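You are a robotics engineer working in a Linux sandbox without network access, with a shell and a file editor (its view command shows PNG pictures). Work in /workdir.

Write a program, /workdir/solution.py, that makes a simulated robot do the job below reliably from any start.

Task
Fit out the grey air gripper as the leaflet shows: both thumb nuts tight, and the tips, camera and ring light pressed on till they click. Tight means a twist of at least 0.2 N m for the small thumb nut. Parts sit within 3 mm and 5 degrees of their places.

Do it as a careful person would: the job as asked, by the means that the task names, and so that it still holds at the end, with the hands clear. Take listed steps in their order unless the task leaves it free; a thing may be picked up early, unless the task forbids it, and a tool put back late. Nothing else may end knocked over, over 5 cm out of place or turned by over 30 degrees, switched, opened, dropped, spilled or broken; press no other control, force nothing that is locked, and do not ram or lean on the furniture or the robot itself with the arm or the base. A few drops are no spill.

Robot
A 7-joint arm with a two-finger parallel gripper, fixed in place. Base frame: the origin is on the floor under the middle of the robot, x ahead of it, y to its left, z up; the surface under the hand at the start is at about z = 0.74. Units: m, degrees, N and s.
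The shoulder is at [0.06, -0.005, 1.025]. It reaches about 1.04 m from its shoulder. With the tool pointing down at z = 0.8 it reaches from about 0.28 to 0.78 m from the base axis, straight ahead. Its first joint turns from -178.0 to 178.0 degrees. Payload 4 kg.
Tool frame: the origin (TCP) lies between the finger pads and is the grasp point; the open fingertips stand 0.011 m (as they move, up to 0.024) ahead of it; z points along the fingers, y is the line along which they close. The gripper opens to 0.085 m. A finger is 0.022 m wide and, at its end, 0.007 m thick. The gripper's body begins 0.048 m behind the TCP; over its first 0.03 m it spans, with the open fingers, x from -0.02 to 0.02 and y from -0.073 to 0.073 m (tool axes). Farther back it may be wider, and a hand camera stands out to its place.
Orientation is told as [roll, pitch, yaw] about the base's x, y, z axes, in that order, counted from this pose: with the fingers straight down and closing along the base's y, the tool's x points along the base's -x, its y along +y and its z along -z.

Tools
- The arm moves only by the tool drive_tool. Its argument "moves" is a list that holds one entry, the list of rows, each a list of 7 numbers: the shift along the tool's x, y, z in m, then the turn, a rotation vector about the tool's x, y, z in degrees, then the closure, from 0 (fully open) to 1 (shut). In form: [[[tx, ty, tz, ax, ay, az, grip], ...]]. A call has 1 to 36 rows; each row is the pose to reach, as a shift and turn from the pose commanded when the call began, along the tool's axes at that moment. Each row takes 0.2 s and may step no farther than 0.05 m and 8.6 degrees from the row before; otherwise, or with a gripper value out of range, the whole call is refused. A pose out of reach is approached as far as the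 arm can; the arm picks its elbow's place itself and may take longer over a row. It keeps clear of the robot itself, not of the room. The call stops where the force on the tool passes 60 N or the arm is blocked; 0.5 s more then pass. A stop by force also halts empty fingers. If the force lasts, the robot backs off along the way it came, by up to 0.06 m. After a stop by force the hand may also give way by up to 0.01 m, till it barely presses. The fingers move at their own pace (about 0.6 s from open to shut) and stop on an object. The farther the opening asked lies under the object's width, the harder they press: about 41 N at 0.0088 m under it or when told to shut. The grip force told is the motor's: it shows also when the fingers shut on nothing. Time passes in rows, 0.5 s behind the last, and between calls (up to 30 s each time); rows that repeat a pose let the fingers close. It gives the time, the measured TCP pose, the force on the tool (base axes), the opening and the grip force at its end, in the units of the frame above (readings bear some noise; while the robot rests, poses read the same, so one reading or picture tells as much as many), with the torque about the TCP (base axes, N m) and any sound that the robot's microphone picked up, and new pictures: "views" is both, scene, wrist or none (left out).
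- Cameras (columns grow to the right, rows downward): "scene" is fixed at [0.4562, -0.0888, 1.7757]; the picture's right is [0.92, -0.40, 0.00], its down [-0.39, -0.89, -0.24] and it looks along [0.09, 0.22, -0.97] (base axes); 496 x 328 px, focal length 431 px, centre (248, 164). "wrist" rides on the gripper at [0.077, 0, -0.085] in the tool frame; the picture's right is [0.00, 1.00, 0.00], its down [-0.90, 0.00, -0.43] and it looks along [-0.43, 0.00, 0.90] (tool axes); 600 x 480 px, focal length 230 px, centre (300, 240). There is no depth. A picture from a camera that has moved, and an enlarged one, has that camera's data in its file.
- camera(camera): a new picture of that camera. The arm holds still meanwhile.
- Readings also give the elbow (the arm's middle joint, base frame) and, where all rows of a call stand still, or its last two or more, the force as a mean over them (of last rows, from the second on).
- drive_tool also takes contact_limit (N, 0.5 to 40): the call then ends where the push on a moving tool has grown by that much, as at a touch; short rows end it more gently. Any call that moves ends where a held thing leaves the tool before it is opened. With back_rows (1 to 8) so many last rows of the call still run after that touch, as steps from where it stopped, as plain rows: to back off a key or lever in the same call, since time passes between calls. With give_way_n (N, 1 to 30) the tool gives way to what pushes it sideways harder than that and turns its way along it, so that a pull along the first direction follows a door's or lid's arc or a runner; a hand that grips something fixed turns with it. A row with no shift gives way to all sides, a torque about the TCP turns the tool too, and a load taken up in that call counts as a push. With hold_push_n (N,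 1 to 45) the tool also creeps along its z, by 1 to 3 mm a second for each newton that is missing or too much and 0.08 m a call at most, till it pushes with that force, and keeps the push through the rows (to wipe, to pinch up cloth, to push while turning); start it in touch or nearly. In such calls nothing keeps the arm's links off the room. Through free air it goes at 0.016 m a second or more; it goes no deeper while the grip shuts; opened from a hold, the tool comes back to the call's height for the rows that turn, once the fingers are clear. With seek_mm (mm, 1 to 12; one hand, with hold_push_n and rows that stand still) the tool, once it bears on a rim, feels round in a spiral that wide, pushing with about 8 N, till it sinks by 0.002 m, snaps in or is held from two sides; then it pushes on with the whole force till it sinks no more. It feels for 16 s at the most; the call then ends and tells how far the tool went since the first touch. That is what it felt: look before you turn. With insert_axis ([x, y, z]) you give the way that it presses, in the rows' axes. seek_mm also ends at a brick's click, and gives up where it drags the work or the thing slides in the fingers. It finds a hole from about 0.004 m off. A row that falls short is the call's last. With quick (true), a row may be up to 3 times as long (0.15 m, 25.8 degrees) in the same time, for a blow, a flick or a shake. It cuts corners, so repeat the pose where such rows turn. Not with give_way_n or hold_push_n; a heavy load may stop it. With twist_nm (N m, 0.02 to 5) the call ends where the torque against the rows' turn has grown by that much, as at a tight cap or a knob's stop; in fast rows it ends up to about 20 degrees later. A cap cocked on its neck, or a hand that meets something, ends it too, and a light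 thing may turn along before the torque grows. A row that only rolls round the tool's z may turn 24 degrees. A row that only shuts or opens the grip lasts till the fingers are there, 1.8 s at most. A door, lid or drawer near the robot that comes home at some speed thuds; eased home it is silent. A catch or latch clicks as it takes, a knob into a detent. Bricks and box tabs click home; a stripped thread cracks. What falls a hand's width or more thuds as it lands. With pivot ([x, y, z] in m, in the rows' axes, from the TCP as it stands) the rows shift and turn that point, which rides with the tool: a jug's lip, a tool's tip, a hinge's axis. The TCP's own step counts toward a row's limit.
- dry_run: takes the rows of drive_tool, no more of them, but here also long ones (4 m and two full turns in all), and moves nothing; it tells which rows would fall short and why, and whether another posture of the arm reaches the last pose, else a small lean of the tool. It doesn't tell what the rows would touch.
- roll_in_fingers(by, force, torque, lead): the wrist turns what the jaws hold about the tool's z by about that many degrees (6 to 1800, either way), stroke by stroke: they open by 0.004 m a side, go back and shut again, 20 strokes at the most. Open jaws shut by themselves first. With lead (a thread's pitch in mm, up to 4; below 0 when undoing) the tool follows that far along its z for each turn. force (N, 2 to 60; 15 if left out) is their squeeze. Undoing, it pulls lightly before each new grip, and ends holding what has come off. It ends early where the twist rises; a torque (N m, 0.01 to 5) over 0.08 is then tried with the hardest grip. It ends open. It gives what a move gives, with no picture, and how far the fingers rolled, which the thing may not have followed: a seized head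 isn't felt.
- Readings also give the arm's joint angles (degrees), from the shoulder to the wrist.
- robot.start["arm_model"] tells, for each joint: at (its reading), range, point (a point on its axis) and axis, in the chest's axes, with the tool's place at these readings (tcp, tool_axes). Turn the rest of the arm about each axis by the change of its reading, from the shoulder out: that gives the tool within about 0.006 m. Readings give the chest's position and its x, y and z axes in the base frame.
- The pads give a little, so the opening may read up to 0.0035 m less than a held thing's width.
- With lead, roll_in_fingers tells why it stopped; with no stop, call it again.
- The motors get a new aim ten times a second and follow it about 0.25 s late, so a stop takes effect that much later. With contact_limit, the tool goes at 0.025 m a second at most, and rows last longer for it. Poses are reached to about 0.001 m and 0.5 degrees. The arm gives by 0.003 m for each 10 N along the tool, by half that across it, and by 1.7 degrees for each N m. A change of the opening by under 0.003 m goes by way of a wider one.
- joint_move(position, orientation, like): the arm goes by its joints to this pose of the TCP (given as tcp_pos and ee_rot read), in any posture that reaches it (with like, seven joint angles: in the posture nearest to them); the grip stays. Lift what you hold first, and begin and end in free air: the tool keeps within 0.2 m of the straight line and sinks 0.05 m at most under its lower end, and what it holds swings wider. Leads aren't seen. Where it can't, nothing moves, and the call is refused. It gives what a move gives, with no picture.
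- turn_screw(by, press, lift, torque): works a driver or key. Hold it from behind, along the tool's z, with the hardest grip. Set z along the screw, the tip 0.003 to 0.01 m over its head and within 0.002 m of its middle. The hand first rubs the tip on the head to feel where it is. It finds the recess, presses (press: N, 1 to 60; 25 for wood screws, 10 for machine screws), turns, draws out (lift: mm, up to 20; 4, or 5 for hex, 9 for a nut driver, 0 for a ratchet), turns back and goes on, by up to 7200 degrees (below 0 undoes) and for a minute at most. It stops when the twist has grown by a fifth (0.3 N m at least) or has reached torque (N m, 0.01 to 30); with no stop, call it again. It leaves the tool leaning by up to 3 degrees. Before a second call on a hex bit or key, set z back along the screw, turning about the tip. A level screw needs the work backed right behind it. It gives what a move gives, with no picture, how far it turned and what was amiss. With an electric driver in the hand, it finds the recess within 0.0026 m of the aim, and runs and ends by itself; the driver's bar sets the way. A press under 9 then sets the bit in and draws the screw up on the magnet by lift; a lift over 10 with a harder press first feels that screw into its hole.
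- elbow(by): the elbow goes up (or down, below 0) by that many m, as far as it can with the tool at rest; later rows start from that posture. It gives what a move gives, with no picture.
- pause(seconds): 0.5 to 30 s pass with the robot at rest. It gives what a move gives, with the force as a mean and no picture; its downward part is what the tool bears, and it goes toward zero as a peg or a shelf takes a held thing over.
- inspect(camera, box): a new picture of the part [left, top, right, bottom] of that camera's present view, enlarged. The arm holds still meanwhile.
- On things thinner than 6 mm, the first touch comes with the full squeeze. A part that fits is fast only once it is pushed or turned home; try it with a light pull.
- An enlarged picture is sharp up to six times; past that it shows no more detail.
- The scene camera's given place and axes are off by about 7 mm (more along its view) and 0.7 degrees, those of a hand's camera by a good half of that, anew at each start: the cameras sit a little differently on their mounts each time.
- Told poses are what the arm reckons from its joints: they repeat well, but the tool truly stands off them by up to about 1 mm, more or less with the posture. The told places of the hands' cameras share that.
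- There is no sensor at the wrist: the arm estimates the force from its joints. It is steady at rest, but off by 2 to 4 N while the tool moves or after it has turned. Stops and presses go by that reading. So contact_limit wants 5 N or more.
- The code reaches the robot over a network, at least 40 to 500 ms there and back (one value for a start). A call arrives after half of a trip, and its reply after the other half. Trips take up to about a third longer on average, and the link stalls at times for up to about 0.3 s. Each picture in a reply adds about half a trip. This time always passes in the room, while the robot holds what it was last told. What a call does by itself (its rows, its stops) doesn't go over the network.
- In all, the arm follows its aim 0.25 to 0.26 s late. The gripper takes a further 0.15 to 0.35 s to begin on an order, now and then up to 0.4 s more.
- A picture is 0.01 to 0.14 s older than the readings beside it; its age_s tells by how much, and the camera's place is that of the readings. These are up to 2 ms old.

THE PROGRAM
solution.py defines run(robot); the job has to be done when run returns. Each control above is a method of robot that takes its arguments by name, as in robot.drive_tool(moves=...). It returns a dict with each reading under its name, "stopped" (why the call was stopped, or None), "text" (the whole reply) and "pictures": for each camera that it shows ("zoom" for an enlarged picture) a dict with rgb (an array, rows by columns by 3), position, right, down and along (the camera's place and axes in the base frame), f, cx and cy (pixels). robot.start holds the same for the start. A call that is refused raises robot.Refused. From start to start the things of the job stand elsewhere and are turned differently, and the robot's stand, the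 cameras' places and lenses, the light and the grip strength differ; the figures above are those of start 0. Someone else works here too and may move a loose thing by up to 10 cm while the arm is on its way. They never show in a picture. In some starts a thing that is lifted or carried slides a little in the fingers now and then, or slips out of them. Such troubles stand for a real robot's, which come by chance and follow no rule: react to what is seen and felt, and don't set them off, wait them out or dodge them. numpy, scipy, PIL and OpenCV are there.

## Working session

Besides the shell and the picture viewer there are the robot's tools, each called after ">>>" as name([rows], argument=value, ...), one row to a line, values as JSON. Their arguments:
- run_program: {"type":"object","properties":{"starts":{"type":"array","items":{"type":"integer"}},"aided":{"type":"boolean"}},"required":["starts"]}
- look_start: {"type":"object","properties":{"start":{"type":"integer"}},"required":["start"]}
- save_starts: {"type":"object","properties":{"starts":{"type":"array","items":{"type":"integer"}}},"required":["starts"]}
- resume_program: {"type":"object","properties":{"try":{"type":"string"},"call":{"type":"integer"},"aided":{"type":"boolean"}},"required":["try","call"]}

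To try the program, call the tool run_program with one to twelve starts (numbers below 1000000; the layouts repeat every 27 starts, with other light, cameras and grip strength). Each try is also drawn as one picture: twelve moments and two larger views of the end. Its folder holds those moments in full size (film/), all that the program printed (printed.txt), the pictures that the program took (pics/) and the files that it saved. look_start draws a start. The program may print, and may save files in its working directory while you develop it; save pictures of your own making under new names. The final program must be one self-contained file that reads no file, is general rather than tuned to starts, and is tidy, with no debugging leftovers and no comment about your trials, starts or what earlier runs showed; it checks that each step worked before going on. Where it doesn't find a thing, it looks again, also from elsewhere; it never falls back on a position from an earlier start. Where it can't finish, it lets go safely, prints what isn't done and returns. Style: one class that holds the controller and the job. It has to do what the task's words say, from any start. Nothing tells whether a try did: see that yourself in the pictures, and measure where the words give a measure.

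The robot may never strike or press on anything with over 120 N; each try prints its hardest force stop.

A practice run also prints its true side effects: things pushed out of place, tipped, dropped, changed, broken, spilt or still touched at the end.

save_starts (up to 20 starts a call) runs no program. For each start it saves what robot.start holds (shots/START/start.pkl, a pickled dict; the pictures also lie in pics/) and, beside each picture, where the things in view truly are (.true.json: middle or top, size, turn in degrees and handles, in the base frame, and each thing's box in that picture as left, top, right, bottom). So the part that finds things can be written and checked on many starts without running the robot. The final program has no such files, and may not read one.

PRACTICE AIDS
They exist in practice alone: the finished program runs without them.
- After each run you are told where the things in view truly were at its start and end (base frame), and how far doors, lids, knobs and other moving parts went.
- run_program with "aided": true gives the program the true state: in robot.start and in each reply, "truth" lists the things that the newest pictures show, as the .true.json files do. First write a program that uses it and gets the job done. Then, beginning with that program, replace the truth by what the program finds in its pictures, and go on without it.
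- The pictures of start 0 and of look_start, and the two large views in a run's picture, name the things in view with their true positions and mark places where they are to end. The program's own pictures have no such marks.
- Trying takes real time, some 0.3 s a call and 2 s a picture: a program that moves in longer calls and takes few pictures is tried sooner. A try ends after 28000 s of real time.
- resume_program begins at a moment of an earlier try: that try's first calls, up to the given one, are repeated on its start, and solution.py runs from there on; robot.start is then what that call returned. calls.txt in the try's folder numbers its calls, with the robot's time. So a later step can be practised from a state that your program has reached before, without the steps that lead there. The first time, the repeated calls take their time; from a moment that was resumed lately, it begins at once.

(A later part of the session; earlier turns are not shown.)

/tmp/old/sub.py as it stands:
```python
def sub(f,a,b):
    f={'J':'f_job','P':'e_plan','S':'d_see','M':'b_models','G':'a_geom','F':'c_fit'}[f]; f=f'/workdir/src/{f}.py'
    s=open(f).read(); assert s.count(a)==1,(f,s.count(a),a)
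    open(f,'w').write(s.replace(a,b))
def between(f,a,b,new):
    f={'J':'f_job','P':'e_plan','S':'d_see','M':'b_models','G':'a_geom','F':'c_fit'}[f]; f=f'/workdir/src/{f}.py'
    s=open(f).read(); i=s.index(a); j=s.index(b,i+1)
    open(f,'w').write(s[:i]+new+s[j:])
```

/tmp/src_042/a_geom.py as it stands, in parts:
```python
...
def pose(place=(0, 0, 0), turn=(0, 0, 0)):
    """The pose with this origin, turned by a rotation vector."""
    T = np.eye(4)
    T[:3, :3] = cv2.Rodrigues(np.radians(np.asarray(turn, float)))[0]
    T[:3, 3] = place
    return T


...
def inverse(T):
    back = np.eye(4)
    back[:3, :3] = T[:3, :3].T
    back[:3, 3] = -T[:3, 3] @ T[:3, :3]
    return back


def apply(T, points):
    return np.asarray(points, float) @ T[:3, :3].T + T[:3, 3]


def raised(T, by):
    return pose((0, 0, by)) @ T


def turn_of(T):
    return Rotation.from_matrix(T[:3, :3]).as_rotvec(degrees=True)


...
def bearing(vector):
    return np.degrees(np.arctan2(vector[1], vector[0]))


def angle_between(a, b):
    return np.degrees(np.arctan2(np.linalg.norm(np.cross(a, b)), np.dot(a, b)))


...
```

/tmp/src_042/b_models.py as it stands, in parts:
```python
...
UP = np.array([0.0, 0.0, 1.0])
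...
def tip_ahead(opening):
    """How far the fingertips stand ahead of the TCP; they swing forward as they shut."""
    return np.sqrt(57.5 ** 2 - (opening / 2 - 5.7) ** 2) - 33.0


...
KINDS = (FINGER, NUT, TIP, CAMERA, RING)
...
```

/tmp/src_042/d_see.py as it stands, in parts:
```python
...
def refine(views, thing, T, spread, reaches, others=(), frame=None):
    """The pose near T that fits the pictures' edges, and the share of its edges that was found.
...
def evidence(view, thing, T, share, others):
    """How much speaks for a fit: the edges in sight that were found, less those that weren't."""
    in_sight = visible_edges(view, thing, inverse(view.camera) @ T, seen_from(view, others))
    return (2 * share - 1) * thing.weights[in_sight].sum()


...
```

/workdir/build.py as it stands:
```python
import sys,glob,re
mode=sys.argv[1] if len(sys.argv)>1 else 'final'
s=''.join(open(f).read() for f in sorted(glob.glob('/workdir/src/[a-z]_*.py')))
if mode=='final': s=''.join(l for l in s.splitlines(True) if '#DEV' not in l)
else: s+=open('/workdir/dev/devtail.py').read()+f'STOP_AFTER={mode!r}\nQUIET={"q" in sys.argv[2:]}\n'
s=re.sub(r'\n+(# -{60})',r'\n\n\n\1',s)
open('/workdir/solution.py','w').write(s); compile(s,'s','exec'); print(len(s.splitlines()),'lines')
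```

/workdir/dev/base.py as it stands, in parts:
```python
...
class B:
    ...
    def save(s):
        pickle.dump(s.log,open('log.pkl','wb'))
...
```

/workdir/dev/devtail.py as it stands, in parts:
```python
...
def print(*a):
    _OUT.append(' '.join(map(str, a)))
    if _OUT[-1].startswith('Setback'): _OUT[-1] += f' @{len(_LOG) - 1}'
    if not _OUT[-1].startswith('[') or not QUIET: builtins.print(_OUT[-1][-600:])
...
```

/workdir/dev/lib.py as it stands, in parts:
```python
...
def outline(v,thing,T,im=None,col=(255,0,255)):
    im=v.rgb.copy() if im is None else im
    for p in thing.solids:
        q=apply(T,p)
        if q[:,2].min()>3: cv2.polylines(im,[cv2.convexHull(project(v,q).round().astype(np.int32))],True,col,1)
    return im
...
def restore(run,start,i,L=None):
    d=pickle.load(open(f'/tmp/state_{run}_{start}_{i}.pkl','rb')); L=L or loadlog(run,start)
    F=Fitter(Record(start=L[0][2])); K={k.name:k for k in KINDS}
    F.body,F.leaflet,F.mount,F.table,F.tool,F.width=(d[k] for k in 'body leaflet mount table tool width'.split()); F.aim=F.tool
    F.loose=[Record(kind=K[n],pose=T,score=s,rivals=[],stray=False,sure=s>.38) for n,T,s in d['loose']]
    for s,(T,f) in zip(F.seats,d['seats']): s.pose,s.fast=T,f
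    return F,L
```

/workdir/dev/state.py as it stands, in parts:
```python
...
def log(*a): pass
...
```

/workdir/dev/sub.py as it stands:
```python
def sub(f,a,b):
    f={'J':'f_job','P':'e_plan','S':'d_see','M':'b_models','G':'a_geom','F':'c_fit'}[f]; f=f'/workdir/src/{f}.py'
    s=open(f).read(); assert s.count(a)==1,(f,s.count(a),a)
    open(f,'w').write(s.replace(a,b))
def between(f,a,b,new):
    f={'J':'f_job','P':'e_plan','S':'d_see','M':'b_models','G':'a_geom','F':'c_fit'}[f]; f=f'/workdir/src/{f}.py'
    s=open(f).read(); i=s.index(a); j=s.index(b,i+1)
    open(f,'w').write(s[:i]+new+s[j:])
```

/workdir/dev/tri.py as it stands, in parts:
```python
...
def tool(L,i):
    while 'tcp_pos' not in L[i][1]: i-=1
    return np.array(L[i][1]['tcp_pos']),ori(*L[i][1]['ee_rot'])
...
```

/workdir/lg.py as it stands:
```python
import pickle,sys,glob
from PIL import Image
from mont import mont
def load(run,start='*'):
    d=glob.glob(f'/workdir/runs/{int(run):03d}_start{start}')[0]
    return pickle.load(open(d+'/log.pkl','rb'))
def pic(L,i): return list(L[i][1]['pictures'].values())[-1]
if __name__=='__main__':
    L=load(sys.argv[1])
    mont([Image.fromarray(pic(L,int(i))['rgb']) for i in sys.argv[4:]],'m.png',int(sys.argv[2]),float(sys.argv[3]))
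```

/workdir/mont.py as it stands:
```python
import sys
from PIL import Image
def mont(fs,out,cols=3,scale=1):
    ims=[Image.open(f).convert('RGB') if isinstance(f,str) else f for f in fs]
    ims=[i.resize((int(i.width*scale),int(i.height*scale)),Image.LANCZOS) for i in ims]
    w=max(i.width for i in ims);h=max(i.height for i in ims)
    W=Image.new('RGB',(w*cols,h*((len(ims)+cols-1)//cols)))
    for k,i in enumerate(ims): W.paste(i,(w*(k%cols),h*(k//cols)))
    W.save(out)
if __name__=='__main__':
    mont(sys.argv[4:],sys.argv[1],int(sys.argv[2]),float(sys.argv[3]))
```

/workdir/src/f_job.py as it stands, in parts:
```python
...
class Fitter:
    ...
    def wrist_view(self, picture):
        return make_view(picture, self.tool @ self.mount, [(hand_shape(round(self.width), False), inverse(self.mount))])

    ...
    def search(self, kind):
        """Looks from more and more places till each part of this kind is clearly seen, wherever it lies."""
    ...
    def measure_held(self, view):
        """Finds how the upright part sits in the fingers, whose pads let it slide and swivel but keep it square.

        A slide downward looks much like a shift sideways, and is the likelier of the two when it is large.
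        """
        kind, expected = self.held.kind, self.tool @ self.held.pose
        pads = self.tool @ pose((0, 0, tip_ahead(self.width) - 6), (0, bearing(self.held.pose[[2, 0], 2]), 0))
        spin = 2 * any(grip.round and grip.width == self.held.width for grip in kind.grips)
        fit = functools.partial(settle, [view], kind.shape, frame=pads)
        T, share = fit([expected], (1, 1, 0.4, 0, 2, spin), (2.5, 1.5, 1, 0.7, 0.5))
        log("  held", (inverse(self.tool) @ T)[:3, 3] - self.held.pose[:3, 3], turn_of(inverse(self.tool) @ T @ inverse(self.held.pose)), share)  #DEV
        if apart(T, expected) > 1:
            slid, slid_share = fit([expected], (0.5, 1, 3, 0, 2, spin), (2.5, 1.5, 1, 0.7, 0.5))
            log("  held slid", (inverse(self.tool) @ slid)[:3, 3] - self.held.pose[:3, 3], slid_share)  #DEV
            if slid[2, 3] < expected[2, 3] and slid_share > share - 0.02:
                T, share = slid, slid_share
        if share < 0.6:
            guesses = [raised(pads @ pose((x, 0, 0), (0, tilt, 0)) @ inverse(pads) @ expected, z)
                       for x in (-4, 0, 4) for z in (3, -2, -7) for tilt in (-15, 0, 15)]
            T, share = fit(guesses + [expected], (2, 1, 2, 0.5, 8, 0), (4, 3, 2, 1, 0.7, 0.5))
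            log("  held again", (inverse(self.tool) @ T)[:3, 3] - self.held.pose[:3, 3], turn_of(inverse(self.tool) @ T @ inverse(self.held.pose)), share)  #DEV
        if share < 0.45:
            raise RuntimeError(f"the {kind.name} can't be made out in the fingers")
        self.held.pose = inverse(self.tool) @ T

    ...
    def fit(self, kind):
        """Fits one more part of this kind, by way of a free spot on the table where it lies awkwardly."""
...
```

```bash
cd /workdir/dev && export OMP_NUM_THREADS=1 OPENBLAS_NUM_THREADS=1 && cat > t6.py <<'E'
from lib import *
F,L=restore(42,219,62)
d=pickle.load(open('/tmp/state_42_219_62.pkl','rb')); K={k.name:k for k in KINDS}
F.held=Record(kind=K[d['held'][0]],width=d['held'][1],pose=d['held'][2])
view=F.wrist_view(L[62][2]['pictures']['zoom']); self=F
kind, expected = self.held.kind, self.tool @ self.held.pose
print(F.held.pose, tip_ahead(F.width))
pads = self.tool @ pose((0, 0, tip_ahead(self.width) - 6), (0, bearing(self.held.pose[[2, 0], 2]), 0))
t=time.time();res=[]
for x in (-8,-4,0,4,8):
  for z in (3,-2,-7,-12):
    for tilt in range(-60,61,15):
        g=raised(pads @ pose((x, 0, 0), (0, tilt, 0)) @ inverse(pads) @ expected, z)
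        T,s=refine([view],kind.shape,g,(2, 1, 2, 0.5, 8, 0), (4, 3, 2, 1, 0.7, 0.5),frame=pads)
        res.append((s,x,z,tilt,apply(T,kind.bulk.middle),angle_between(T[:3,2],UP),evidence(view,kind.shape,T,s,[])))
print(time.time()-t)
for r in sorted(res,key=first,reverse=True)[:14]: print(*r)
E
python t6.py
```

```text
[[ -1.     0.    -0.   -25.93]
 [  0.     1.     0.     0.  ]
 [  0.     0.    -1.    48.1 ]
 [  0.     0.     0.     1.  ]] 24.45195819117047
3.3933258056640625
0.9485407116368825 -4 -2 -45 [598.45 -55.06 904.65] 36.587627990297435 263.93998577339084
0.9454592655239137 -8 -2 -30 [598.46 -55.18 904.86] 36.587043764651874 261.23299251776416
0.9406010700469981 0 -12 -30 [598.48 -54.02 903.73] 36.41811147711873 261.9241024838351
0.9405849432050863 -4 -12 -30 [598.47 -54.28 904.05] 36.406398825382034 261.02571635541796
0.9405848293264821 -4 -7 -30 [598.46 -54.8  904.53] 36.37902168899179 261.03117573025526
0.9380135002678431 0 -12 -45 [598.47 -54.28 904.01] 36.40845085812015 259.50225817757337
0.9379961766350531 0 -7 -45 [598.46 -54.69 904.36] 36.38039080064162 258.61872023388685
0.9376753526526211 -8 -7 -30 [598.46 -55.04 904.85] 36.37221802452418 256.6682320329334
0.6598925331031567 -4 -12 60 [599.15 -71.46 877.81] 60.27669139900166 81.01876901394222
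0.6571631124847406 -8 -12 30 [599.1  -71.42 878.96] 58.83946205730851 79.9527984331849
0.656807004738062 -8 -7 60 [599.13 -72.3  878.78] 60.709253445226956 79.77163753327301
0.6463262884772406 -8 -7 45 [599.14 -71.93 879.11] 59.610414641766816 74.43983555131483
0.6338339736623775 -4 -12 -45 [598.61 -56.63 900.17] 44.94164949367952 86.57780030105694
0.6271502819958045 -8 -12 60 [599.42 -79.78 870.5 ] 78.35223743422954 76.50862468264168
```

```bash
cd /workdir/dev && export OMP_NUM_THREADS=1 OPENBLAS_NUM_THREADS=1 && cat >> t6.py <<'E'
g=raised(pads @ pose((-4, 0, 0), (0, -45, 0)) @ inverse(pads) @ expected, -2)
T,s=refine([view],kind.shape,g,(2, 1, 2, 0.5, 8, 0), (4, 3, 2, 1, 0.7, 0.5),frame=pads)
c=apply(T,kind.bulk.corners); print((c.min(0)+c.max(0))/2)
E
python t6.py | tail -1; python - <<'E'
import glob,re,collections
D=collections.defaultdict(list)
for f in sorted(glob.glob('/workdir/runs/04[012]_*/out.txt')+glob.glob('/workdir/runs/03[6-9]_*/out.txt')):
    kind=None
    for l in open(f):
        m=re.search(r'\] pick ([a-z ]+) \[',l)
        if m: kind=m[1]
        if re.search(r'\] held \[',l):
            s=float(l.split()[-1]); D[kind].append(s)
            if s<0.72: print(f[14:-8],kind,l.strip())
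        if 'held again' in l: print('      ',l.strip())
import numpy as np
for k,v in D.items(): print(k,len(v),np.percentile(v,[1,5,10,25,50]))
E
```

```text
[598.81 -53.49 887.93]
       [82 160s]   held again [-0.81 -0.5   6.75] [-0.08  0.03 -0.01] 1.00
       [82 187s]   held again [-0.44 -0.03 16.77] [ 0.05  2.2  -0.01] 0.90
       [244 681s]   held again [0.37 0.68 0.2 ] [-5.   -0.22  0.66] 0.92
       [97 214s]   held again [35.7  0.3 -1.5] [-0.89 43.34 -0.12] 0.36
       [119 255s]   held again [-2.85 -0.06 12.61] [ 0.32 -7.44 -0.04] 0.91
       [71 172s]   held again [-3.49 -0.15 -8.18] [-0.05 11.24  0.39] 0.55
       [75 179s]   held again [ 1.98 -0.91 10.36] [  0.09 -10.01   0.48] 0.48
       [78 184s]   held again [ 0.69 -1.67 -1.2 ] [ 0.   -0.56  0.24] 0.57
       [62 115s]   held again [ 0.1  -0.89  3.57] [ 0.2  11.74 -0.  ] 0.57
       [65 118s]   held again [19.37  0.48  8.59] [-0.42 25.47  0.03] 0.50
       [68 123s]   held again [-19.05   0.55   5.46] [  0.15 -11.08  -0.12] 0.54
       [369 1007s]   held again [-3.87 -0.23 -1.8 ] [ 0.08  0.52 -0.  ] 0.97
```

```bash
cd /workdir/dev && python - <<'E'
import glob,re,collections
D=collections.defaultdict(list)
for f in sorted(glob.glob('/workdir/runs/04[012]_*/out.txt')+glob.glob('/workdir/runs/03[6-9]_*/out.txt')):
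    kind=None
    for l in open(f):
        m=re.search(r'\] pick ([a-z ]+) \[',l)
        if m: kind=m[1]
        if re.search(r'\] +held \[',l):
            s=float(l.split()[-1]); D[kind].append(s)
            if s<0.75: print(f[14:-8],kind,l.strip())
        if 'held again' in l: print('      ',l.strip())
import numpy as np
for k,v in D.items(): print(k,len(v),np.percentile(v,[1,5,10,25,50]))
E
```

```text
036_start54 thumb nut [82 160s]   held [-2.13 -0.57 -0.16] [-0.    0.26 -0.  ] 0.34
       [82 160s]   held again [-0.81 -0.5   6.75] [-0.08  0.03 -0.01] 1.00
036_start55 rubber tip [147 488s]   held [-0.26 -0.26 -0.04] [-0.   -0.69 -0.  ] 0.72
036_start55 rubber tip [168 527s]   held [-0.1  -0.31 -0.01] [ 0.   -0.52 -0.  ] 0.74
036_start56 finger [55 97s]   held [ 0.39 -0.66  0.34] [ 0.   -0.25 -0.  ] 0.74
036_start64 finger [29 64s]   held [0.44 0.51 0.01] [0.   0.16 0.  ] 0.69
038_start20 finger [82 187s]   held [ 2.46 -0.8   0.25] [-0.    1.48  0.  ] 0.54
       [82 187s]   held again [-0.44 -0.03 16.77] [ 0.05  2.2  -0.01] 0.90
038_start25 rubber tip [238 544s]   held [-0.04 -0.28 -0.03] [ 0.   -0.16 -0.  ] 0.72
038_start69 camera [244 681s]   held [0.19 0.49 0.37] [ 0.  -0.4 -0. ] 0.59
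       [244 681s]   held again [0.37 0.68 0.2 ] [-5.   -0.22  0.66] 0.92
040_start32 finger [54 93s]   held [ 0.39 -0.24 -0.  ] [-0.    0.09 -0.  ] 0.71
040_start41 rubber tip [206 482s]   held [ 0.1  -0.39  0.02] [-0.   -0.38  0.  ] 0.74
040_start48 rubber tip [206 486s]   held [-0.28 -0.36 -0.04] [ 0.  -0.4  0. ] 0.72
040_start48 rubber tip [226 518s]   held [-0.36 -0.65 -0.03] [ 0.   -0.81  0.  ] 0.69
040_start51 rubber tip [46 169s]   held [0.56 0.13 0.06] [ 0.    2.76 -0.  ] 0.72
040_start51 finger [61 194s]   held [0.93 0.71 0.25] [-0.   -0.04 -0.  ] 0.74
040_start51 rubber tip [189 602s]   held [0.28 0.22 0.09] [ 0.   -0.72 -0.  ] 0.71
040_start75 rubber tip [147 451s]   held [-0.16  0.18 -0.03] [ 0.  -0.5  0. ] 0.70
040_start75 rubber tip [167 484s]   held [-0.29  0.13 -0.05] [ 0.   -0.55 -0.  ] 0.74
041_start201 finger [60 148s]   held [-0.03  1.4   0.49] [ 0.   -0.04 -0.  ] 0.73
041_start201 rubber tip [435 1009s]   held [0.49 0.46 0.17] [-0.   -0.08 -0.  ] 0.61
041_start206 finger [88 166s]   held [-0.04  0.23  0.2 ] [-0.    0.02 -0.  ] 0.68
041_start208 rubber tip [290 850s]   held [-0.09 -0.2  -0.46] [ 0.    0.31 -0.  ] 0.74
041_start209 rubber tip [358 765s]   held [ 0.04  0.15 -0.01] [-0.    1.28 -0.  ] 0.72
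041_start210 finger [254 598s]   held [-0.53 -2.46 -0.19] [ 3.82 -2.01 -1.76] 0.66
041_start210 rubber tip [472 1111s]   held [-0.2  -0.24 -0.02] [-0.   -0.75 -0.  ] 0.74
042_start204 finger [97 214s]   held [ 2.44 -0.67  1.25] [0.   2.63 0.  ] 0.17
       [97 214s]   held again [35.7  0.3 -1.5] [-0.89 43.34 -0.12] 0.36
042_start204 finger [119 255s]   held [1.78 0.14 0.67] [-0.    0.11 -0.  ] 0.24
       [119 255s]   held again [-2.85 -0.06 12.61] [ 0.32 -7.44 -0.04] 0.91
042_start214 finger [71 172s]   held [-0.39 -1.26  0.59] [0.   1.08 0.  ] 0.49
       [71 172s]   held again [-3.49 -0.15 -8.18] [-0.05 11.24  0.39] 0.55
042_start214 finger [75 179s]   held [ 0.07  0.01 -0.32] [-0.   -0.02 -0.  ] 0.43
       [75 179s]   held again [ 1.98 -0.91 10.36] [  0.09 -10.01   0.48] 0.48
042_start214 finger [78 184s]   held [-0.17 -0.94  0.45] [-0.    0.73  0.  ] 0.51
       [78 184s]   held again [ 0.69 -1.67 -1.2 ] [ 0.   -0.56  0.24] 0.57
042_start218 finger [46 100s]   held [ 0.29 -0.92 -2.05] [-0.    2.88  0.  ] 0.65
042_start219 finger [62 115s]   held [-4.73  0.39 -3.19] [-0.   -5.33 -0.  ] 0.45
       [62 115s]   held again [ 0.1  -0.89  3.57] [ 0.2  11.74 -0.  ] 0.57
042_start219 finger [65 118s]   held [-0.25  0.02 -0.04] [ 0.   -0.41  0.  ] 0.50
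       [65 118s]   held again [19.37  0.48  8.59] [-0.42 25.47  0.03] 0.50
042_start219 finger [68 123s]   held [ 2.37 -0.07 -0.99] [ 0.    1.94 -0.  ] 0.36
       [68 123s]   held again [-19.05   0.55   5.46] [  0.15 -11.08  -0.12] 0.54
042_start219 rubber tip [355 856s]   held [ 2.3   0.1  -0.16] [0.   4.01 0.  ] 0.71
042_start221 ring light [369 1007s]   held [-3.44 -0.24 -1.08] [ 0.   -1.89 -0.  ] 0.60
       [369 1007s]   held again [-3.87 -0.23 -1.8 ] [ 0.08  0.52 -0.  ] 0.97
finger 184 [0.3396 0.6515 0.75   0.89   0.93  ]
thumb nut 154 [0.8106 0.843  0.913  0.96   0.99  ]
rubber tip 139 [0.6938 0.72   0.74   0.78   0.83  ]
camera 81 [0.766 0.84  0.85  0.87  0.89 ]
ring light 55 [0.7242 0.89   0.908  0.94   0.96  ]
```

```bash
cd /workdir/dev && export OMP_NUM_THREADS=1 OPENBLAS_NUM_THREADS=1 && python - <<'E'
from sub import *
between('J','''        if share < 0.6:
            guesses = [raised(pads''','''    def measure_seat''','''        if share < 0.7:
            guesses = [raised(pads @ pose((x, 0, 0), (0, tilt, 0)) @ inverse(pads) @ expected, z)
                       for x in (-4, 0, 4) for z in (3, -2, -7, -13) for tilt in range(-45, 46, 15)]
            slid, slid_share = fit(guesses + [expected], (2, 1, 2, 0.5, 8, 0), (4, 3, 2, 1, 0.7, 0.5))
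            log("  held again", (inverse(self.tool) @ slid)[:3, 3] - self.held.pose[:3, 3], turn_of(inverse(self.tool) @ slid @ inverse(self.held.pose)), slid_share)  #DEV
            if slid_share > max(share + 0.12, 0.7):
                T, share = slid, slid_share
        if share < 0.5:
            raise RuntimeError(f"the {kind.name} can't be made out in the fingers")
        self.held.pose = inverse(self.tool) @ T
        if angle_between(T[:3, 2], expected[:3, 2]) > 15:
            raise RuntimeError(f"the {kind.name} has swivelled in the fingers")

''')
E
( python state.py /tmp/src_042 42 204 97 119; python state.py /tmp/src_042 42 214 71; python state.py /tmp/src_042 42 218 46; python state.py /tmp/src_042 42 221 369 ) > /tmp/a.txt 2>&1 &
( python state.py /tmp/src_041 41 201 435; python state.py /tmp/src_041 41 210 254;  python state.py /tmp/src_041 41 206 88 ) > /tmp/b.txt 2>&1 &
wait; tail -n 3 /tmp/a.txt /tmp/b.txt; ls /tmp/state_4*
```

```text
==> /tmp/a.txt <==
Setback: TEST DROP thumb nut
LANDED [43.0, -12.0, 209.0] [([-289.0, -104.0, 13.0], 0), ([68.0, -22.0, 98.0], 0)]
Setback: TEST DROP rubber tip

==> /tmp/b.txt <==
Setback: the arm fell short of a pose
LANDED [22.0, -0.0, 182.0] [([107.0, -132.0, 9.0], 92), ([361.0, 116.0, 33.0], 0)]
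Setback: TEST DROP finger
/tmp/state_41_201_435.pkl
/tmp/state_41_205_225.pkl
/tmp/state_41_206_88.pkl
/tmp/state_41_210_254.pkl
/tmp/state_41_213_107.pkl
/tmp/state_41_213_133.pkl
/tmp/state_42_204_119.pkl
/tmp/state_42_204_97.pkl
/tmp/state_42_214_71.pkl
/tmp/state_42_218_46.pkl
/tmp/state_42_219_62.pkl
/tmp/state_42_219_65.pkl
/tmp/state_42_219_68.pkl
/tmp/state_42_221_369.pkl
```

```bash
cd /workdir/dev && export OMP_NUM_THREADS=1 OPENBLAS_NUM_THREADS=1 && cat > t7.py <<'E'
from lib import *
K={k.name:k for k in KINDS}; ims=[]
for run,st,i in [(42,204,97),(42,204,119),(42,214,71),(42,218,46),(42,219,62),(42,221,369),(41,201,435),(41,210,254),(41,206,88)]:
    F,L=restore(run,st,i)
    d=pickle.load(open(f'/tmp/state_{run}_{st}_{i}.pkl','rb'))
    F.held=Record(kind=K[d['held'][0]],width=d['held'][1],pose=d['held'][2])
    view=F.wrist_view(L[i][2]['pictures']['zoom'])
    print('==',run,st,i,d['held'][:2],F.width)
    try: F.measure_held(view)
    except RuntimeError as e: print('ERR',e)
    T=F.tool@F.held.pose; kind=F.held.kind
    print('   est',apply(T,kind.bulk.middle),round(angle_between(T[:3,2],UP)),[(np.array(t['centre'])*1000,t['tilt']) for t in L[i][2].get('truth',[]) if kind.name in t['name']])
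    ims.append(outline(view,kind.shape,inverse(view.camera)@T))
Image.fromarray(np.vstack([np.hstack([cv2.resize(m,(480,384)) for m in ims[k:k+3]]) for k in (0,3,6)])).save('/workdir/m.png')
E
python t7.py
```

```text
== 42 204 97 ('finger', 16) 16.8
  held [ 2.44 -0.67  1.25] [0.   2.63 0.  ] 0.17
  held slid [ 1.95 -0.61  2.31] 0.19
  held again [34.81  0.19 -3.88] [-0.23 39.95 -0.06] 0.43
ERR the finger can't be made out in the fingers
   est [ 598.38 -148.93  907.21] 1 [(array([600., -51., 868.]), 0), (array([ 593., -144.,  881.]), 12)]
== 42 204 119 ('finger', 16) 16.1
  held [1.78 0.14 0.67] [-0.    0.11 -0.  ] 0.24
  held slid [0.33 0.06 5.76] 0.37
  held again [-3.63 -0.09 13.41] [ 0.31 -7.44 -0.04] 0.91
   est [ 601.05 -146.96  893.33] 7 [(array([600., -51., 868.]), 0), (array([ 601., -148.,  893.]), 7)]
== 42 214 71 ('finger', 16) 16.0
  held [-0.39 -1.26  0.59] [0.   1.08 0.  ] 0.49
  held slid [ 0.07 -1.4  -0.07] 0.48
  held again [-3.49 -0.15 -8.18] [-0.05 11.24  0.39] 0.55
ERR the finger can't be made out in the fingers
   est [ 475.53 -238.54  810.74] 90 [(array([677., 346., 773.]), 0), (array([ 473., -238.,  811.]), 90)]
== 42 218 46 ('finger', 12) 12.0
  held [ 0.29 -0.92 -2.05] [-0.    2.88  0.  ] 0.65
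  held slid [ 0.18 -0.85 -1.88] 0.66
  held again [-0.54 -0.03 -0.87] [-0.15  0.27  1.39] 0.89
   est [ 440.62 -142.04  789.09] 92 [(array([690., 369., 773.]), 0), (array([ 441., -142.,  790.]), 92)]
== 42 219 62 ('finger', 16) 16.1
  held [-4.73  0.39 -3.19] [-0.   -5.33 -0.  ] 0.45
  held slid [-1.24  0.39 -2.55] 0.34
  held again [-16.36  -0.13  -4.52] [  0.59 -37.08  -0.25] 0.95
ERR the finger has swivelled in the fingers
   est [598.45 -55.06 904.65] 37 [(array([599., -50., 900.]), 37), (array([ 600., -148.,  868.]), 0)]
== 42 221 369 ('ring light', 44) 42.4
  held [-3.44 -0.24 -1.08] [ 0.   -1.89 -0.  ] 0.60
  held slid [ 0.24 -0.38 -5.71] 0.60
  held again [-3.87 -0.23 -1.8 ] [ 0.08  0.52 -0.  ] 0.97
   est [634.69   1.05 875.52] 0 [(array([635.,   1., 878.]), 1)]
== 41 201 435 ('rubber tip', 15) 14.7
  held [0.49 0.46 0.17] [-0.   -0.08 -0.  ] 0.61
  held again [-7.67  0.34 -2.69] [ -0.4  -63.56   0.05] 0.73
   est [701.09  20.08 930.92] 0 [(array([700., -22., 903.]), 1), (array([700.,  21., 931.]), 0)]
== 41 210 254 ('finger', 6) 5.6
  held [-0.53 -2.46 -0.19] [ 3.82 -2.01 -1.76] 0.66
  held slid [ 0.27 -2.66 -1.18] 0.68
  held again [-2.06 -2.97  4.32] [1.02 1.12 2.21] 0.87
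   est [451.89 107.95 807.59] 3 [(array([650., 102., 868.]), 0), (array([452., 110., 811.]), 2)]
== 41 206 88 ('finger', 16) 16.0
  held [-0.04  0.23  0.2 ] [-0.    0.02 -0.  ] 0.68
  held again [-0.03  0.13 -0.49] [-0.04 -3.11 -0.02] 0.86
   est [ 494.78 -425.91  907.8 ] 3 [(array([ 426., -493.,  868.]), 0), (array([ 494., -426.,  909.]), 3)]
```

View /workdir/m.png

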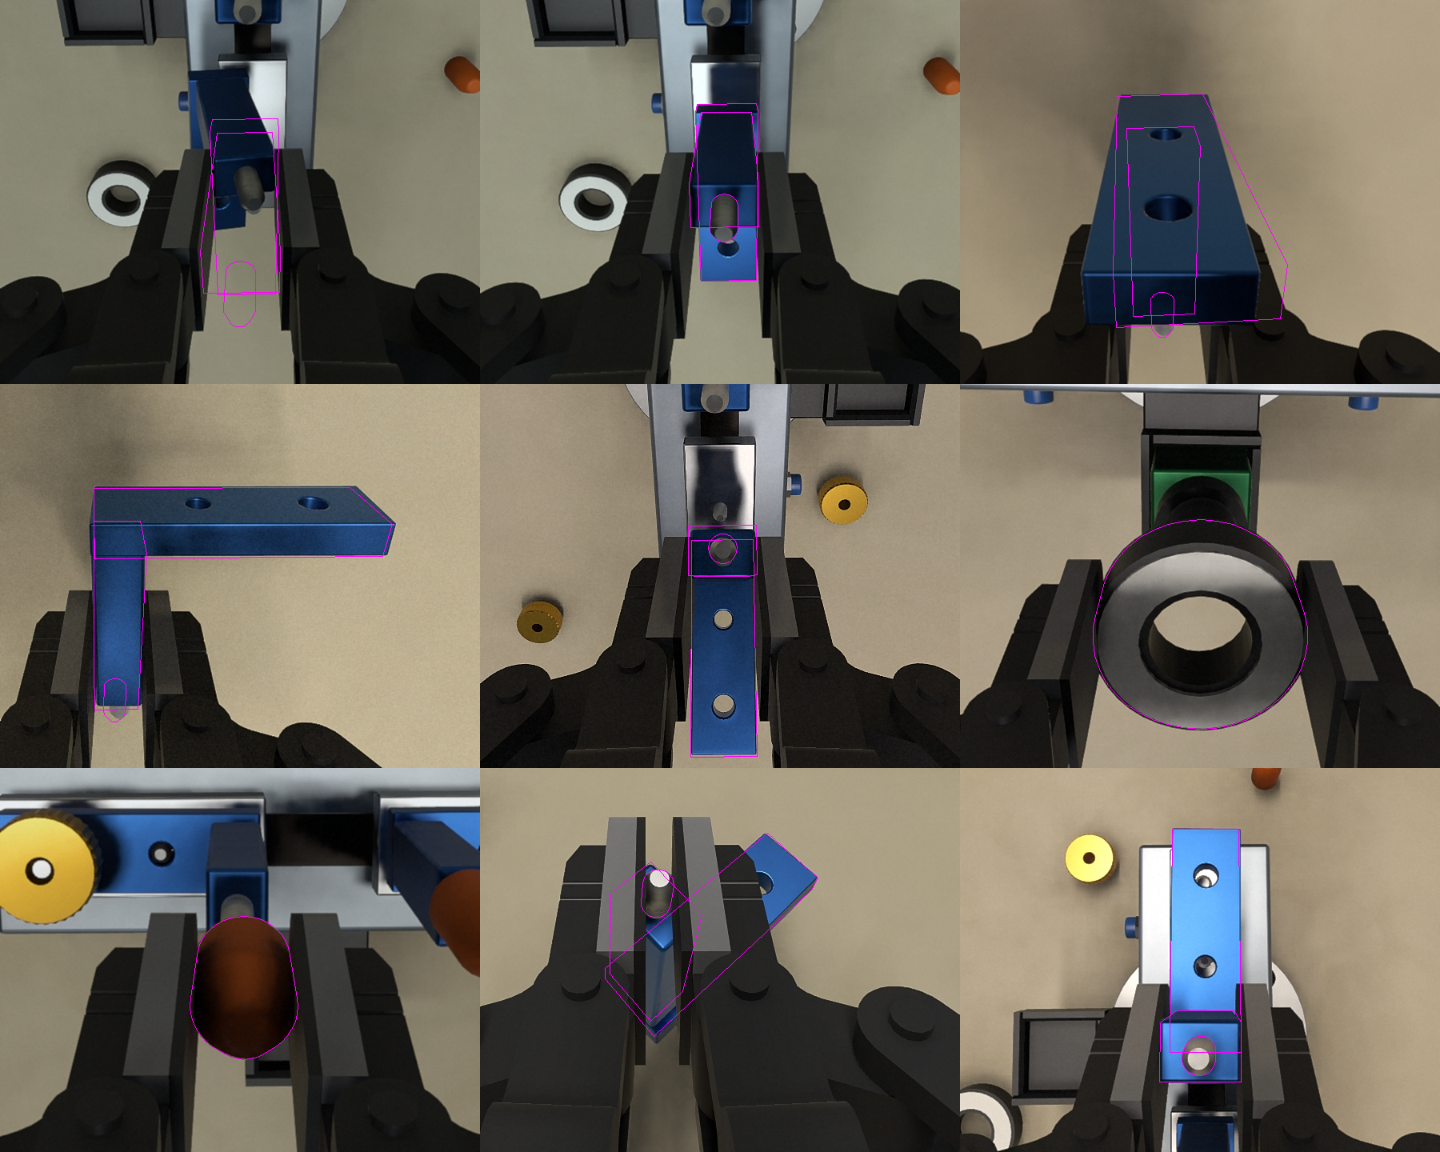

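```bash
cd /workdir/dev && export OMP_NUM_THREADS=1 OPENBLAS_NUM_THREADS=1 && python - <<'E'
from sub import *
sub('J','(2, 1, 2, 0.5, 8, 0)','(2, 1, 2, 1, 8, 1)')
sub('J','if slid_share > max(share + 0.12, 0.7):','if slid_share > 0.8:')
E
python t7.py | grep -v "held \[\|held slid"
```

```text
== 42 204 97 ('finger', 16) 16.8
  held again [36.43  1.32 -3.11] [-1.5  43.48 -2.  ] 0.42
ERR the finger can't be made out in the fingers
   est [ 598.38 -148.93  907.21] 1 [(array([600., -51., 868.]), 0), (array([ 593., -144.,  881.]), 12)]
== 42 204 119 ('finger', 16) 16.1
  held again [-3.64 -0.1  13.42] [ 0.24 -7.44  0.15] 0.91
   est [ 600.99 -146.97  893.32] 7 [(array([600., -51., 868.]), 0), (array([ 601., -148.,  893.]), 7)]
== 42 214 71 ('finger', 16) 16.0
  held again [ 0.44 -1.31 -0.67] [-3.96  0.02  0.22] 1.00
   est [ 474.38 -237.5   811.29] 90 [(array([677., 346., 773.]), 0), (array([ 473., -238.,  811.]), 90)]
== 42 218 46 ('finger', 12) 12.0
  held again [ 0.56 -0.71 -2.13] [-3.62  0.68 -0.11] 1.00
   est [ 441.08 -141.04  790.15] 93 [(array([690., 369., 773.]), 0), (array([ 441., -142.,  790.]), 92)]
== 42 219 62 ('finger', 16) 16.1
  held again [-16.4   -0.14  -4.49] [  0.6  -37.1   -0.22] 0.94
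ERR the finger has swivelled in the fingers
   est [598.46 -55.03 904.61] 37 [(array([599., -50., 900.]), 37), (array([ 600., -148.,  868.]), 0)]
== 42 221 369 ('ring light', 44) 42.4
  held again [-3.32 -0.25 -2.54] [ 0.16  0.51 -0.52] 0.97
   est [635.14   1.08 876.32] 1 [(array([635.,   1., 878.]), 1)]
== 41 201 435 ('rubber tip', 15) 14.7
  held again [-5.46  0.46 -5.6 ] [ -1.48 -62.55  -1.51] 0.82
ERR the rubber tip has swivelled in the fingers
   est [705.05  20.48 928.13] 63 [(array([700., -22., 903.]), 1), (array([700.,  21., 931.]), 0)]
== 41 210 254 ('finger', 6) 5.6
  held again [-0.32 -3.22  0.96] [2.78 0.   1.16] 0.94
   est [452.14 109.63 810.59] 2 [(array([650., 102., 868.]), 0), (array([452., 110., 811.]), 2)]
== 41 206 88 ('finger', 16) 16.0
  held again [ 0.11  0.01 -0.69] [-0.09 -3.16  0.9 ] 0.96
   est [ 494.91 -425.99  908.03] 3 [(array([ 426., -493.,  868.]), 0), (array([ 494., -426.,  909.]), 3)]
```

```bash
cd /workdir/dev && export OMP_NUM_THREADS=1 OPENBLAS_NUM_THREADS=1 && python - <<'E'
from sub import *
sub('J','if slid_share > 0.8:','if slid_share > min(share + 0.3, 0.87):')
sub('J','''        """Finds how the upright part sits in the fingers, whose pads let it slide and swivel but keep it square.''','''        """Finds how the part sits in the fingers, whose pads let it slide and swivel but keep it square.''')
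E
python t7.py | grep "==\|ERR"; cd .. && python build.py full q && rm -rf /tmp/src_043 && cp -r src /tmp/src_043
```

```text
== 42 204 97 ('finger', 16) 16.8
ERR the finger can't be made out in the fingers
== 42 204 119 ('finger', 16) 16.1
== 42 214 71 ('finger', 16) 16.0
== 42 218 46 ('finger', 12) 12.0
== 42 219 62 ('finger', 16) 16.1
ERR the finger has swivelled in the fingers
== 42 221 369 ('ring light', 44) 42.4
== 41 201 435 ('rubber tip', 15) 14.7
== 41 210 254 ('finger', 6) 5.6
== 41 206 88 ('finger', 16) 16.0
1962 lines
```

>>> run_program(starts=[219,220,224,225,226,227,228,229,230,231,232,233], aided=true)

```text
start 219: the program ran to its end; ended at 577 s after 233 calls; force stops 0; side effects: none; picture: runs/043_start219/film.png
truly, at the start (base frame, m): gripper finger middle [0.569, 0.287, 0.773], turned -144.0 degrees; gripper finger middle [0.499, -0.153, 0.773], turned -76.0 degrees; small thumb nut middle [0.714, 0.067, 0.747], turned -29.0 degrees; rubber tip middle [0.382, 0.002, 0.753], turned 30.0 degrees; small thumb nut middle [0.534, -0.018, 0.747], turned 110.0 degrees; rubber tip middle [0.673, -0.168, 0.753], turned 152.0 degrees; small camera middle [0.498, 0.198, 0.767], turned -115.0 degrees; ring light middle [0.405, -0.11, 0.746], turned 78.0 degrees
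truly, at the end (base frame, m): gripper finger middle [0.6, -0.052, 0.868], turned 89.0 degrees; gripper finger middle [0.6, -0.148, 0.868], turned -90.0 degrees; small thumb nut middle [0.6, -0.166, 0.85], turned -56.0 degrees; rubber tip middle [0.6, -0.078, 0.903], turned 71.0 degrees; small thumb nut middle [0.6, -0.034, 0.85], turned 64.0 degrees; rubber tip middle [0.6, -0.122, 0.903], turned 152.0 degrees; small camera middle [0.538, -0.1, 0.823], turned -90.0 degrees; ring light middle [0.538, -0.1, 0.842], turned 77.0 degrees
The air gripper is fitted out.

start 220: the program ran to its end; ended at 709 s after 233 calls; force stops 0; side effects: none; picture: runs/043_start220/film.png
truly, at the start (base frame, m): gripper finger middle [0.53, 0.374, 0.773], turned 120.0 degrees; gripper finger middle [0.501, 0.148, 0.773], turned 161.0 degrees; small thumb nut middle [0.704, 0.195, 0.747], turned -110.0 degrees; rubber tip middle [0.747, 0.415, 0.753], turned 81.0 degrees; small thumb nut middle [0.597, -0.199, 0.747], turned 10.0 degrees; rubber tip middle [0.443, 0.066, 0.753], turned 53.0 degrees; small camera middle [0.527, 0.039, 0.767], turned -155.0 degrees; ring light middle [0.67, 0.027, 0.746], turned 122.0 degrees
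truly, at the end (base frame, m): gripper finger middle [0.6, 0.052, 0.868], turned -91.0 degrees; gripper finger middle [0.6, 0.148, 0.868], turned 89.0 degrees; small thumb nut middle [0.6, 0.166, 0.85], turned -137.0 degrees; rubber tip middle [0.6, 0.122, 0.903], turned 80.0 degrees; small thumb nut middle [0.6, 0.034, 0.85], turned 17.0 degrees; rubber tip middle [0.6, 0.078, 0.903], turned 56.0 degrees; small camera middle [0.547, 0.067, 0.76], turned -175.0 degrees; ring light middle [0.67, 0.027, 0.746], turned 122.0 degrees; leaflet middle [0.853, 0.053, 0.873], turned -85.0 degrees
Setback: the finger slipped @45
Setback: the camera slipped @199
Setback: the hand can't get at the camera @205
Setback: the hand can't get at the camera @210
Setback: the hand can't get at the camera @215
Setback: the hand can't get at the camera @220
Setback: the hand can't get at the camera @225
Setback: the hand can't get at the camera @230
Not done: camera, ring light

start 224: the program ran to its end; ended at 873 s after 365 calls; force stops 0; side effects: none; picture: runs/043_start224/film.png
truly, at the start (base frame, m): gripper finger middle [0.535, 0.184, 0.773], turned -44.0 degrees; gripper finger middle [0.765, 0.216, 0.773], turned -54.0 degrees; small thumb nut middle [0.663, 0.107, 0.747], turned 56.0 degrees; rubber tip middle [0.458, 0.28, 0.753], turned 42.0 degrees; small thumb nut middle [0.639, 0.273, 0.747], turned -155.0 degrees; rubber tip middle [0.667, -0.006, 0.753], turned 81.0 degrees; small camera middle [0.543, 0.293, 0.767], turned 172.0 degrees; ring light middle [0.567, 0.101, 0.746], turned -134.0 degrees
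truly, at the end (base frame, m): gripper finger middle [0.7, 0.152, 0.868], turned -90.0 degrees; gripper finger middle [0.7, 0.248, 0.868], turned 90.0 degrees; small thumb nut middle [0.7, 0.134, 0.85], turned 33.0 degrees; rubber tip middle [0.7, 0.222, 0.903], turned 38.0 degrees; small thumb nut middle [0.7, 0.266, 0.85], turned -175.0 degrees; rubber tip middle [0.7, 0.178, 0.903], turned 51.0 degrees; small camera middle [0.638, 0.2, 0.823], turned -180.0 degrees; ring light middle [0.638, 0.2, 0.842], turned -133.0 degrees; leaflet middle [0.98, 0.06, 0.873], turned -102.0 degrees
Setback: the finger slipped @27
Setback: the fingers missed the finger @48
Setback: the thumb nut slipped @178
Setback: the thumb nut does not go onto its seat @235
The air gripper is fitted out.

start 225: the program ran to its end; ended at 530 s after 210 calls; force stops 0; side effects: none; picture: runs/043_start225/film.png
truly, at the start (base frame, m): gripper finger middle [0.612, 0.321, 0.773], turned 11.0 degrees; gripper finger middle [0.597, -0.222, 0.773], turned -61.0 degrees; small thumb nut middle [0.515, 0.037, 0.747], turned 45.0 degrees; rubber tip middle [0.63, 0.276, 0.753], turned 40.0 degrees; small thumb nut middle [0.513, 0.154, 0.747], turned -27.0 degrees; rubber tip middle [0.539, -0.011, 0.753], turned -171.0 degrees; small camera middle [0.58, 0.125, 0.767], turned -168.0 degrees; ring light middle [0.477, -0.292, 0.746], turned -16.0 degrees
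truly, at the end (base frame, m): gripper finger middle [0.65, 0.098, 0.868], turned 91.0 degrees; gripper finger middle [0.65, 0.002, 0.868], turned -91.0 degrees; small thumb nut middle [0.65, -0.016, 0.85], turned 1.0 degrees; rubber tip middle [0.65, 0.072, 0.903], turned 42.0 degrees; small thumb nut middle [0.65, 0.116, 0.85], turned -56.0 degrees; rubber tip middle [0.65, 0.028, 0.903], turned -172.0 degrees; small camera middle [0.588, 0.05, 0.823], turned 180.0 degrees; ring light middle [0.588, 0.05, 0.842], turned -18.0 degrees; leaflet middle [0.875, 0.084, 0.873], turned -74.0 degrees
The air gripper is fitted out.

start 226: the program ran to its end; ended at 573 s after 223 calls; force stops 0; side effects: none; picture: runs/043_start226/film.png
truly, at the start (base frame, m): gripper finger middle [0.593, 0.041, 0.773], turned -11.0 degrees; gripper finger middle [0.674, -0.024, 0.773], turned 105.0 degrees; small thumb nut middle [0.75, 0.294, 0.747], turned -66.0 degrees; rubber tip middle [0.655, 0.224, 0.753], turned -74.0 degrees; small thumb nut middle [0.629, 0.148, 0.747], turned 31.0 degrees; rubber tip middle [0.776, -0.21, 0.753], turned -103.0 degrees; small camera middle [0.535, 0.186, 0.767], turned -62.0 degrees; ring light middle [0.469, -0.09, 0.746], turned -46.0 degrees
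truly, at the end (base frame, m): gripper finger middle [0.7, 0.052, 0.868], turned -90.0 degrees; gripper finger middle [0.7, 0.148, 0.868], turned 91.0 degrees; small thumb nut middle [0.7, 0.034, 0.85], turned -91.0 degrees; rubber tip middle [0.7, 0.122, 0.903], turned -74.0 degrees; small thumb nut middle [0.7, 0.166, 0.85], turned 5.0 degrees; rubber tip middle [0.7, 0.078, 0.903], turned -120.0 degrees; small camera middle [0.638, 0.1, 0.823], turned 0.0 degrees; ring light middle [0.638, 0.1, 0.842], turned -43.0 degrees; leaflet middle [0.967, -0.024, 0.873], turned -106.0 degrees
The air gripper is fitted out.

start 227: the program ran to its end; ended at 714 s after 281 calls; force stops 0; side effects: none; picture: runs/043_start227/film.png
truly, at the start (base frame, m): gripper finger middle [0.665, -0.254, 0.773], turned -67.0 degrees; gripper finger middle [0.54, -0.336, 0.773], turned -48.0 degrees; small thumb nut middle [0.561, 0.061, 0.747], turned -178.0 degrees; rubber tip middle [0.542, -0.115, 0.753], turned -123.0 degrees; small thumb nut middle [0.567, -0.483, 0.747], turned 141.0 degrees; rubber tip middle [0.481, -0.29, 0.753], turned 127.0 degrees; small camera middle [0.663, -0.094, 0.767], turned 51.0 degrees; ring light middle [0.364, -0.181, 0.746], turned 79.0 degrees
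truly, at the end (base frame, m): gripper finger middle [0.6, -0.247, 0.868], turned -90.0 degrees; gripper finger middle [0.6, -0.152, 0.868], turned 90.0 degrees; small thumb nut middle [0.6, -0.134, 0.85], turned 165.0 degrees; rubber tip middle [0.6, -0.178, 0.903], turned -151.0 degrees; small thumb nut middle [0.6, -0.266, 0.85], turned 152.0 degrees; rubber tip middle [0.6, -0.221, 0.903], turned 125.0 degrees; small camera middle [0.538, -0.2, 0.823], turned -180.0 degrees; ring light middle [0.538, -0.2, 0.842], turned 68.0 degrees; leaflet middle [0.871, -0.311, 0.873], turned -73.0 degrees
The air gripper is fitted out.

start 228: the program ran to its end; ended at 929 s after 387 calls; force stops 0; side effects: none; picture: runs/043_start228/film.png
truly, at the start (base frame, m): gripper finger middle [0.506, 0.064, 0.773], turned 77.0 degrees; gripper finger middle [0.671, -0.272, 0.773], turned -51.0 degrees; small thumb nut middle [0.64, 0.115, 0.747], turned 160.0 degrees; rubber tip middle [0.551, 0.142, 0.753], turned 66.0 degrees; rubber tip middle [0.742, -0.307, 0.753], turned -69.0 degrees; small camera middle [0.51, 0.246, 0.767], turned 23.0 degrees; ring light middle [0.656, -0.157, 0.746], turned -154.0 degrees
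truly, at the end (base frame, m): gripper finger middle [0.7, 0.048, 0.868], turned 90.0 degrees; gripper finger middle [0.7, -0.048, 0.868], turned -89.0 degrees; small thumb nut middle [0.7, 0.066, 0.85], turned 136.0 degrees; rubber tip middle [0.7, 0.022, 0.903], turned 70.0 degrees; small thumb nut middle [0.7, -0.066, 0.85], turned -53.0 degrees; rubber tip middle [0.7, -0.022, 0.903], turned -13.0 degrees; small camera middle [0.638, 0.0, 0.823], turned 0.0 degrees; ring light middle [0.638, 0.0, 0.842], turned -153.0 degrees; leaflet middle [0.956, -0.088, 0.873], turned -87.0 degrees
Setback: the finger slipped @61
Setback: the fingers missed the rubber tip @301
The air gripper is fitted out.

start 229: the program ran to its end; ended at 653 s after 253 calls; force stops 0; side effects: none; picture: runs/043_start229/film.png
truly, at the start (base frame, m): gripper finger middle [0.748, 0.217, 0.773], turned -25.0 degrees; gripper finger middle [0.448, 0.08, 0.773], turned 112.0 degrees; small thumb nut middle [0.62, 0.338, 0.747], turned -132.0 degrees; rubber tip middle [0.658, -0.08, 0.753], turned 124.0 degrees; small thumb nut middle [0.664, -0.3, 0.747], turned 104.0 degrees; rubber tip middle [0.583, -0.142, 0.753], turned -65.0 degrees; small camera middle [0.59, 0.141, 0.767], turned -64.0 degrees; ring light middle [0.72, -0.117, 0.746], turned 152.0 degrees
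truly, at the end (base frame, m): gripper finger middle [0.65, 0.002, 0.868], turned -89.0 degrees; gripper finger middle [0.65, 0.098, 0.868], turned 90.0 degrees; small thumb nut middle [0.65, 0.116, 0.85], turned 172.0 degrees; rubber tip middle [0.649, 0.028, 0.903], turned 140.0 degrees; small thumb nut middle [0.65, -0.016, 0.85], turned 111.0 degrees; rubber tip middle [0.65, 0.072, 0.903], turned -63.0 degrees; small camera middle [0.588, 0.05, 0.823], turned 1.0 degrees; ring light middle [0.588, 0.05, 0.842], turned 153.0 degrees; leaflet middle [0.93, -0.081, 0.873], turned -103.0 degrees
Setback: the thumb nut slipped @61
The air gripper is fitted out.

start 230: the program ran to its end; ended at 747 s after 288 calls; force stops 0; side effects: none; picture: runs/043_start230/film.png
truly, at the start (base frame, m): gripper finger middle [0.465, 0.251, 0.773], turned 123.0 degrees; gripper finger middle [0.545, 0.188, 0.773], turned 159.0 degrees; small thumb nut middle [0.538, 0.128, 0.747], turned -18.0 degrees; rubber tip middle [0.523, 0.248, 0.753], turned 114.0 degrees; small thumb nut middle [0.696, 0.033, 0.747], turned -28.0 degrees; rubber tip middle [0.62, 0.034, 0.753], turned -95.0 degrees; small camera middle [0.636, 0.402, 0.767], turned -75.0 degrees; ring light middle [0.448, -0.109, 0.746], turned 161.0 degrees
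truly, at the end (base frame, m): gripper finger middle [0.65, 0.198, 0.868], turned 90.0 degrees; gripper finger middle [0.65, 0.102, 0.868], turned -90.0 degrees; small thumb nut middle [0.65, 0.084, 0.85], turned -6.0 degrees; rubber tip middle [0.65, 0.128, 0.903], turned 112.0 degrees; small thumb nut middle [0.65, 0.216, 0.85], turned 9.0 degrees; rubber tip middle [0.65, 0.172, 0.903], turned -79.0 degrees; small camera middle [0.588, 0.15, 0.823], turned 180.0 degrees; ring light middle [0.588, 0.15, 0.842], turned 159.0 degrees; leaflet middle [0.931, 0.11, 0.873], turned -90.0 degrees
Setback: the fingers missed the thumb nut @130
The air gripper is fitted out.

start 231: the program ran to its end; ended at 592 s after 252 calls; force stops 0; side effects: none; picture: runs/043_start231/film.png
truly, at the start (base frame, m): gripper finger middle [0.68, -0.23, 0.773], turned 111.0 degrees; gripper finger middle [0.42, -0.325, 0.773], turned 138.0 degrees; small thumb nut middle [0.736, 0.215, 0.747], turned -166.0 degrees; rubber tip middle [0.446, 0.035, 0.753], turned -129.0 degrees; small thumb nut middle [0.505, -0.057, 0.747], turned 125.0 degrees; rubber tip middle [0.717, -0.156, 0.753], turned 146.0 degrees; small camera middle [0.779, 0.137, 0.767], turned -154.0 degrees; ring light middle [0.515, -0.24, 0.746], turned -8.0 degrees
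truly, at the end (base frame, m): gripper finger middle [0.6, -0.052, 0.868], turned 91.0 degrees; gripper finger middle [0.6, -0.148, 0.868], turned -90.0 degrees; small thumb nut middle [0.6, -0.166, 0.85], turned 176.0 degrees; rubber tip middle [0.6, -0.078, 0.903], turned -127.0 degrees; small thumb nut middle [0.6, -0.034, 0.85], turned 95.0 degrees; rubber tip middle [0.6, -0.122, 0.903], turned 146.0 degrees; small camera middle [0.538, -0.1, 0.823], turned 90.0 degrees; ring light middle [0.538, -0.1, 0.842], turned -8.0 degrees; leaflet middle [0.907, -0.169, 0.873], turned -84.0 degrees
Setback: the fingers missed the camera @188
The air gripper is fitted out.

start 232: the program ran to its end; ended at 596 s after 211 calls; force stops 0; side effects: none; picture: runs/043_start232/film.png
truly, at the start (base frame, m): gripper finger middle [0.498, 0.071, 0.773], turned 99.0 degrees; gripper finger middle [0.708, -0.006, 0.773], turned -67.0 degrees; small thumb nut middle [0.615, 0.398, 0.747], turned -136.0 degrees; rubber tip middle [0.648, 0.236, 0.753], turned -5.0 degrees; small thumb nut middle [0.588, -0.194, 0.747], turned -47.0 degrees; rubber tip middle [0.579, -0.074, 0.753], turned -140.0 degrees; small camera middle [0.631, 0.295, 0.767], turned -114.0 degrees; ring light middle [0.411, -0.111, 0.746], turned -178.0 degrees
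truly, at the end (base frame, m): gripper finger middle [0.65, 0.148, 0.868], turned 90.0 degrees; gripper finger middle [0.65, 0.052, 0.868], turned -90.0 degrees; small thumb nut middle [0.65, 0.166, 0.85], turned -158.0 degrees; rubber tip middle [0.65, 0.122, 0.903], turned -4.0 degrees; small thumb nut middle [0.65, 0.034, 0.85], turned -39.0 degrees; rubber tip middle [0.65, 0.078, 0.903], turned -140.0 degrees; small camera middle [0.588, 0.1, 0.823], turned -180.0 degrees; ring light middle [0.588, 0.1, 0.842], turned 179.0 degrees; leaflet middle [0.92, 0.106, 0.873], turned -94.0 degrees
The air gripper is fitted out.

start 233: the program ran to its end; ended at 741 s after 338 calls; force stops 0; side effects: none; picture: runs/043_start233/film.png
truly, at the start (base frame, m): gripper finger middle [0.437, -0.294, 0.773], turned -167.0 degrees; gripper finger middle [0.284, -0.797, 0.773], turned -123.0 degrees; small thumb nut middle [0.482, -0.351, 0.747], turned -132.0 degrees; rubber tip middle [0.582, -0.383, 0.753], turned 161.0 degrees; small thumb nut middle [0.421, -0.555, 0.747], turned 31.0 degrees; rubber tip middle [0.2, -0.612, 0.753], turned 37.0 degrees; small camera middle [0.693, -0.354, 0.767], turned -135.0 degrees; ring light middle [0.342, -0.408, 0.746], turned -23.0 degrees
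truly, at the end (base frame, m): gripper finger middle [0.426, -0.493, 0.868], turned -134.0 degrees; gripper finger middle [0.494, -0.425, 0.868], turned 45.0 degrees; small thumb nut middle [0.506, -0.413, 0.85], turned -154.0 degrees; rubber tip middle [0.476, -0.444, 0.903], turned 161.0 degrees; small thumb nut middle [0.413, -0.506, 0.85], turned 14.0 degrees; rubber tip middle [0.444, -0.475, 0.903], turned 53.0 degrees; small camera middle [0.416, -0.416, 0.823], turned 135.0 degrees; ring light middle [0.416, -0.416, 0.842], turned -22.0 degrees; leaflet middle [0.586, -0.763, 0.873], turned -128.0 degrees
Setback: the camera slipped @258
The air gripper is fitted out.
```

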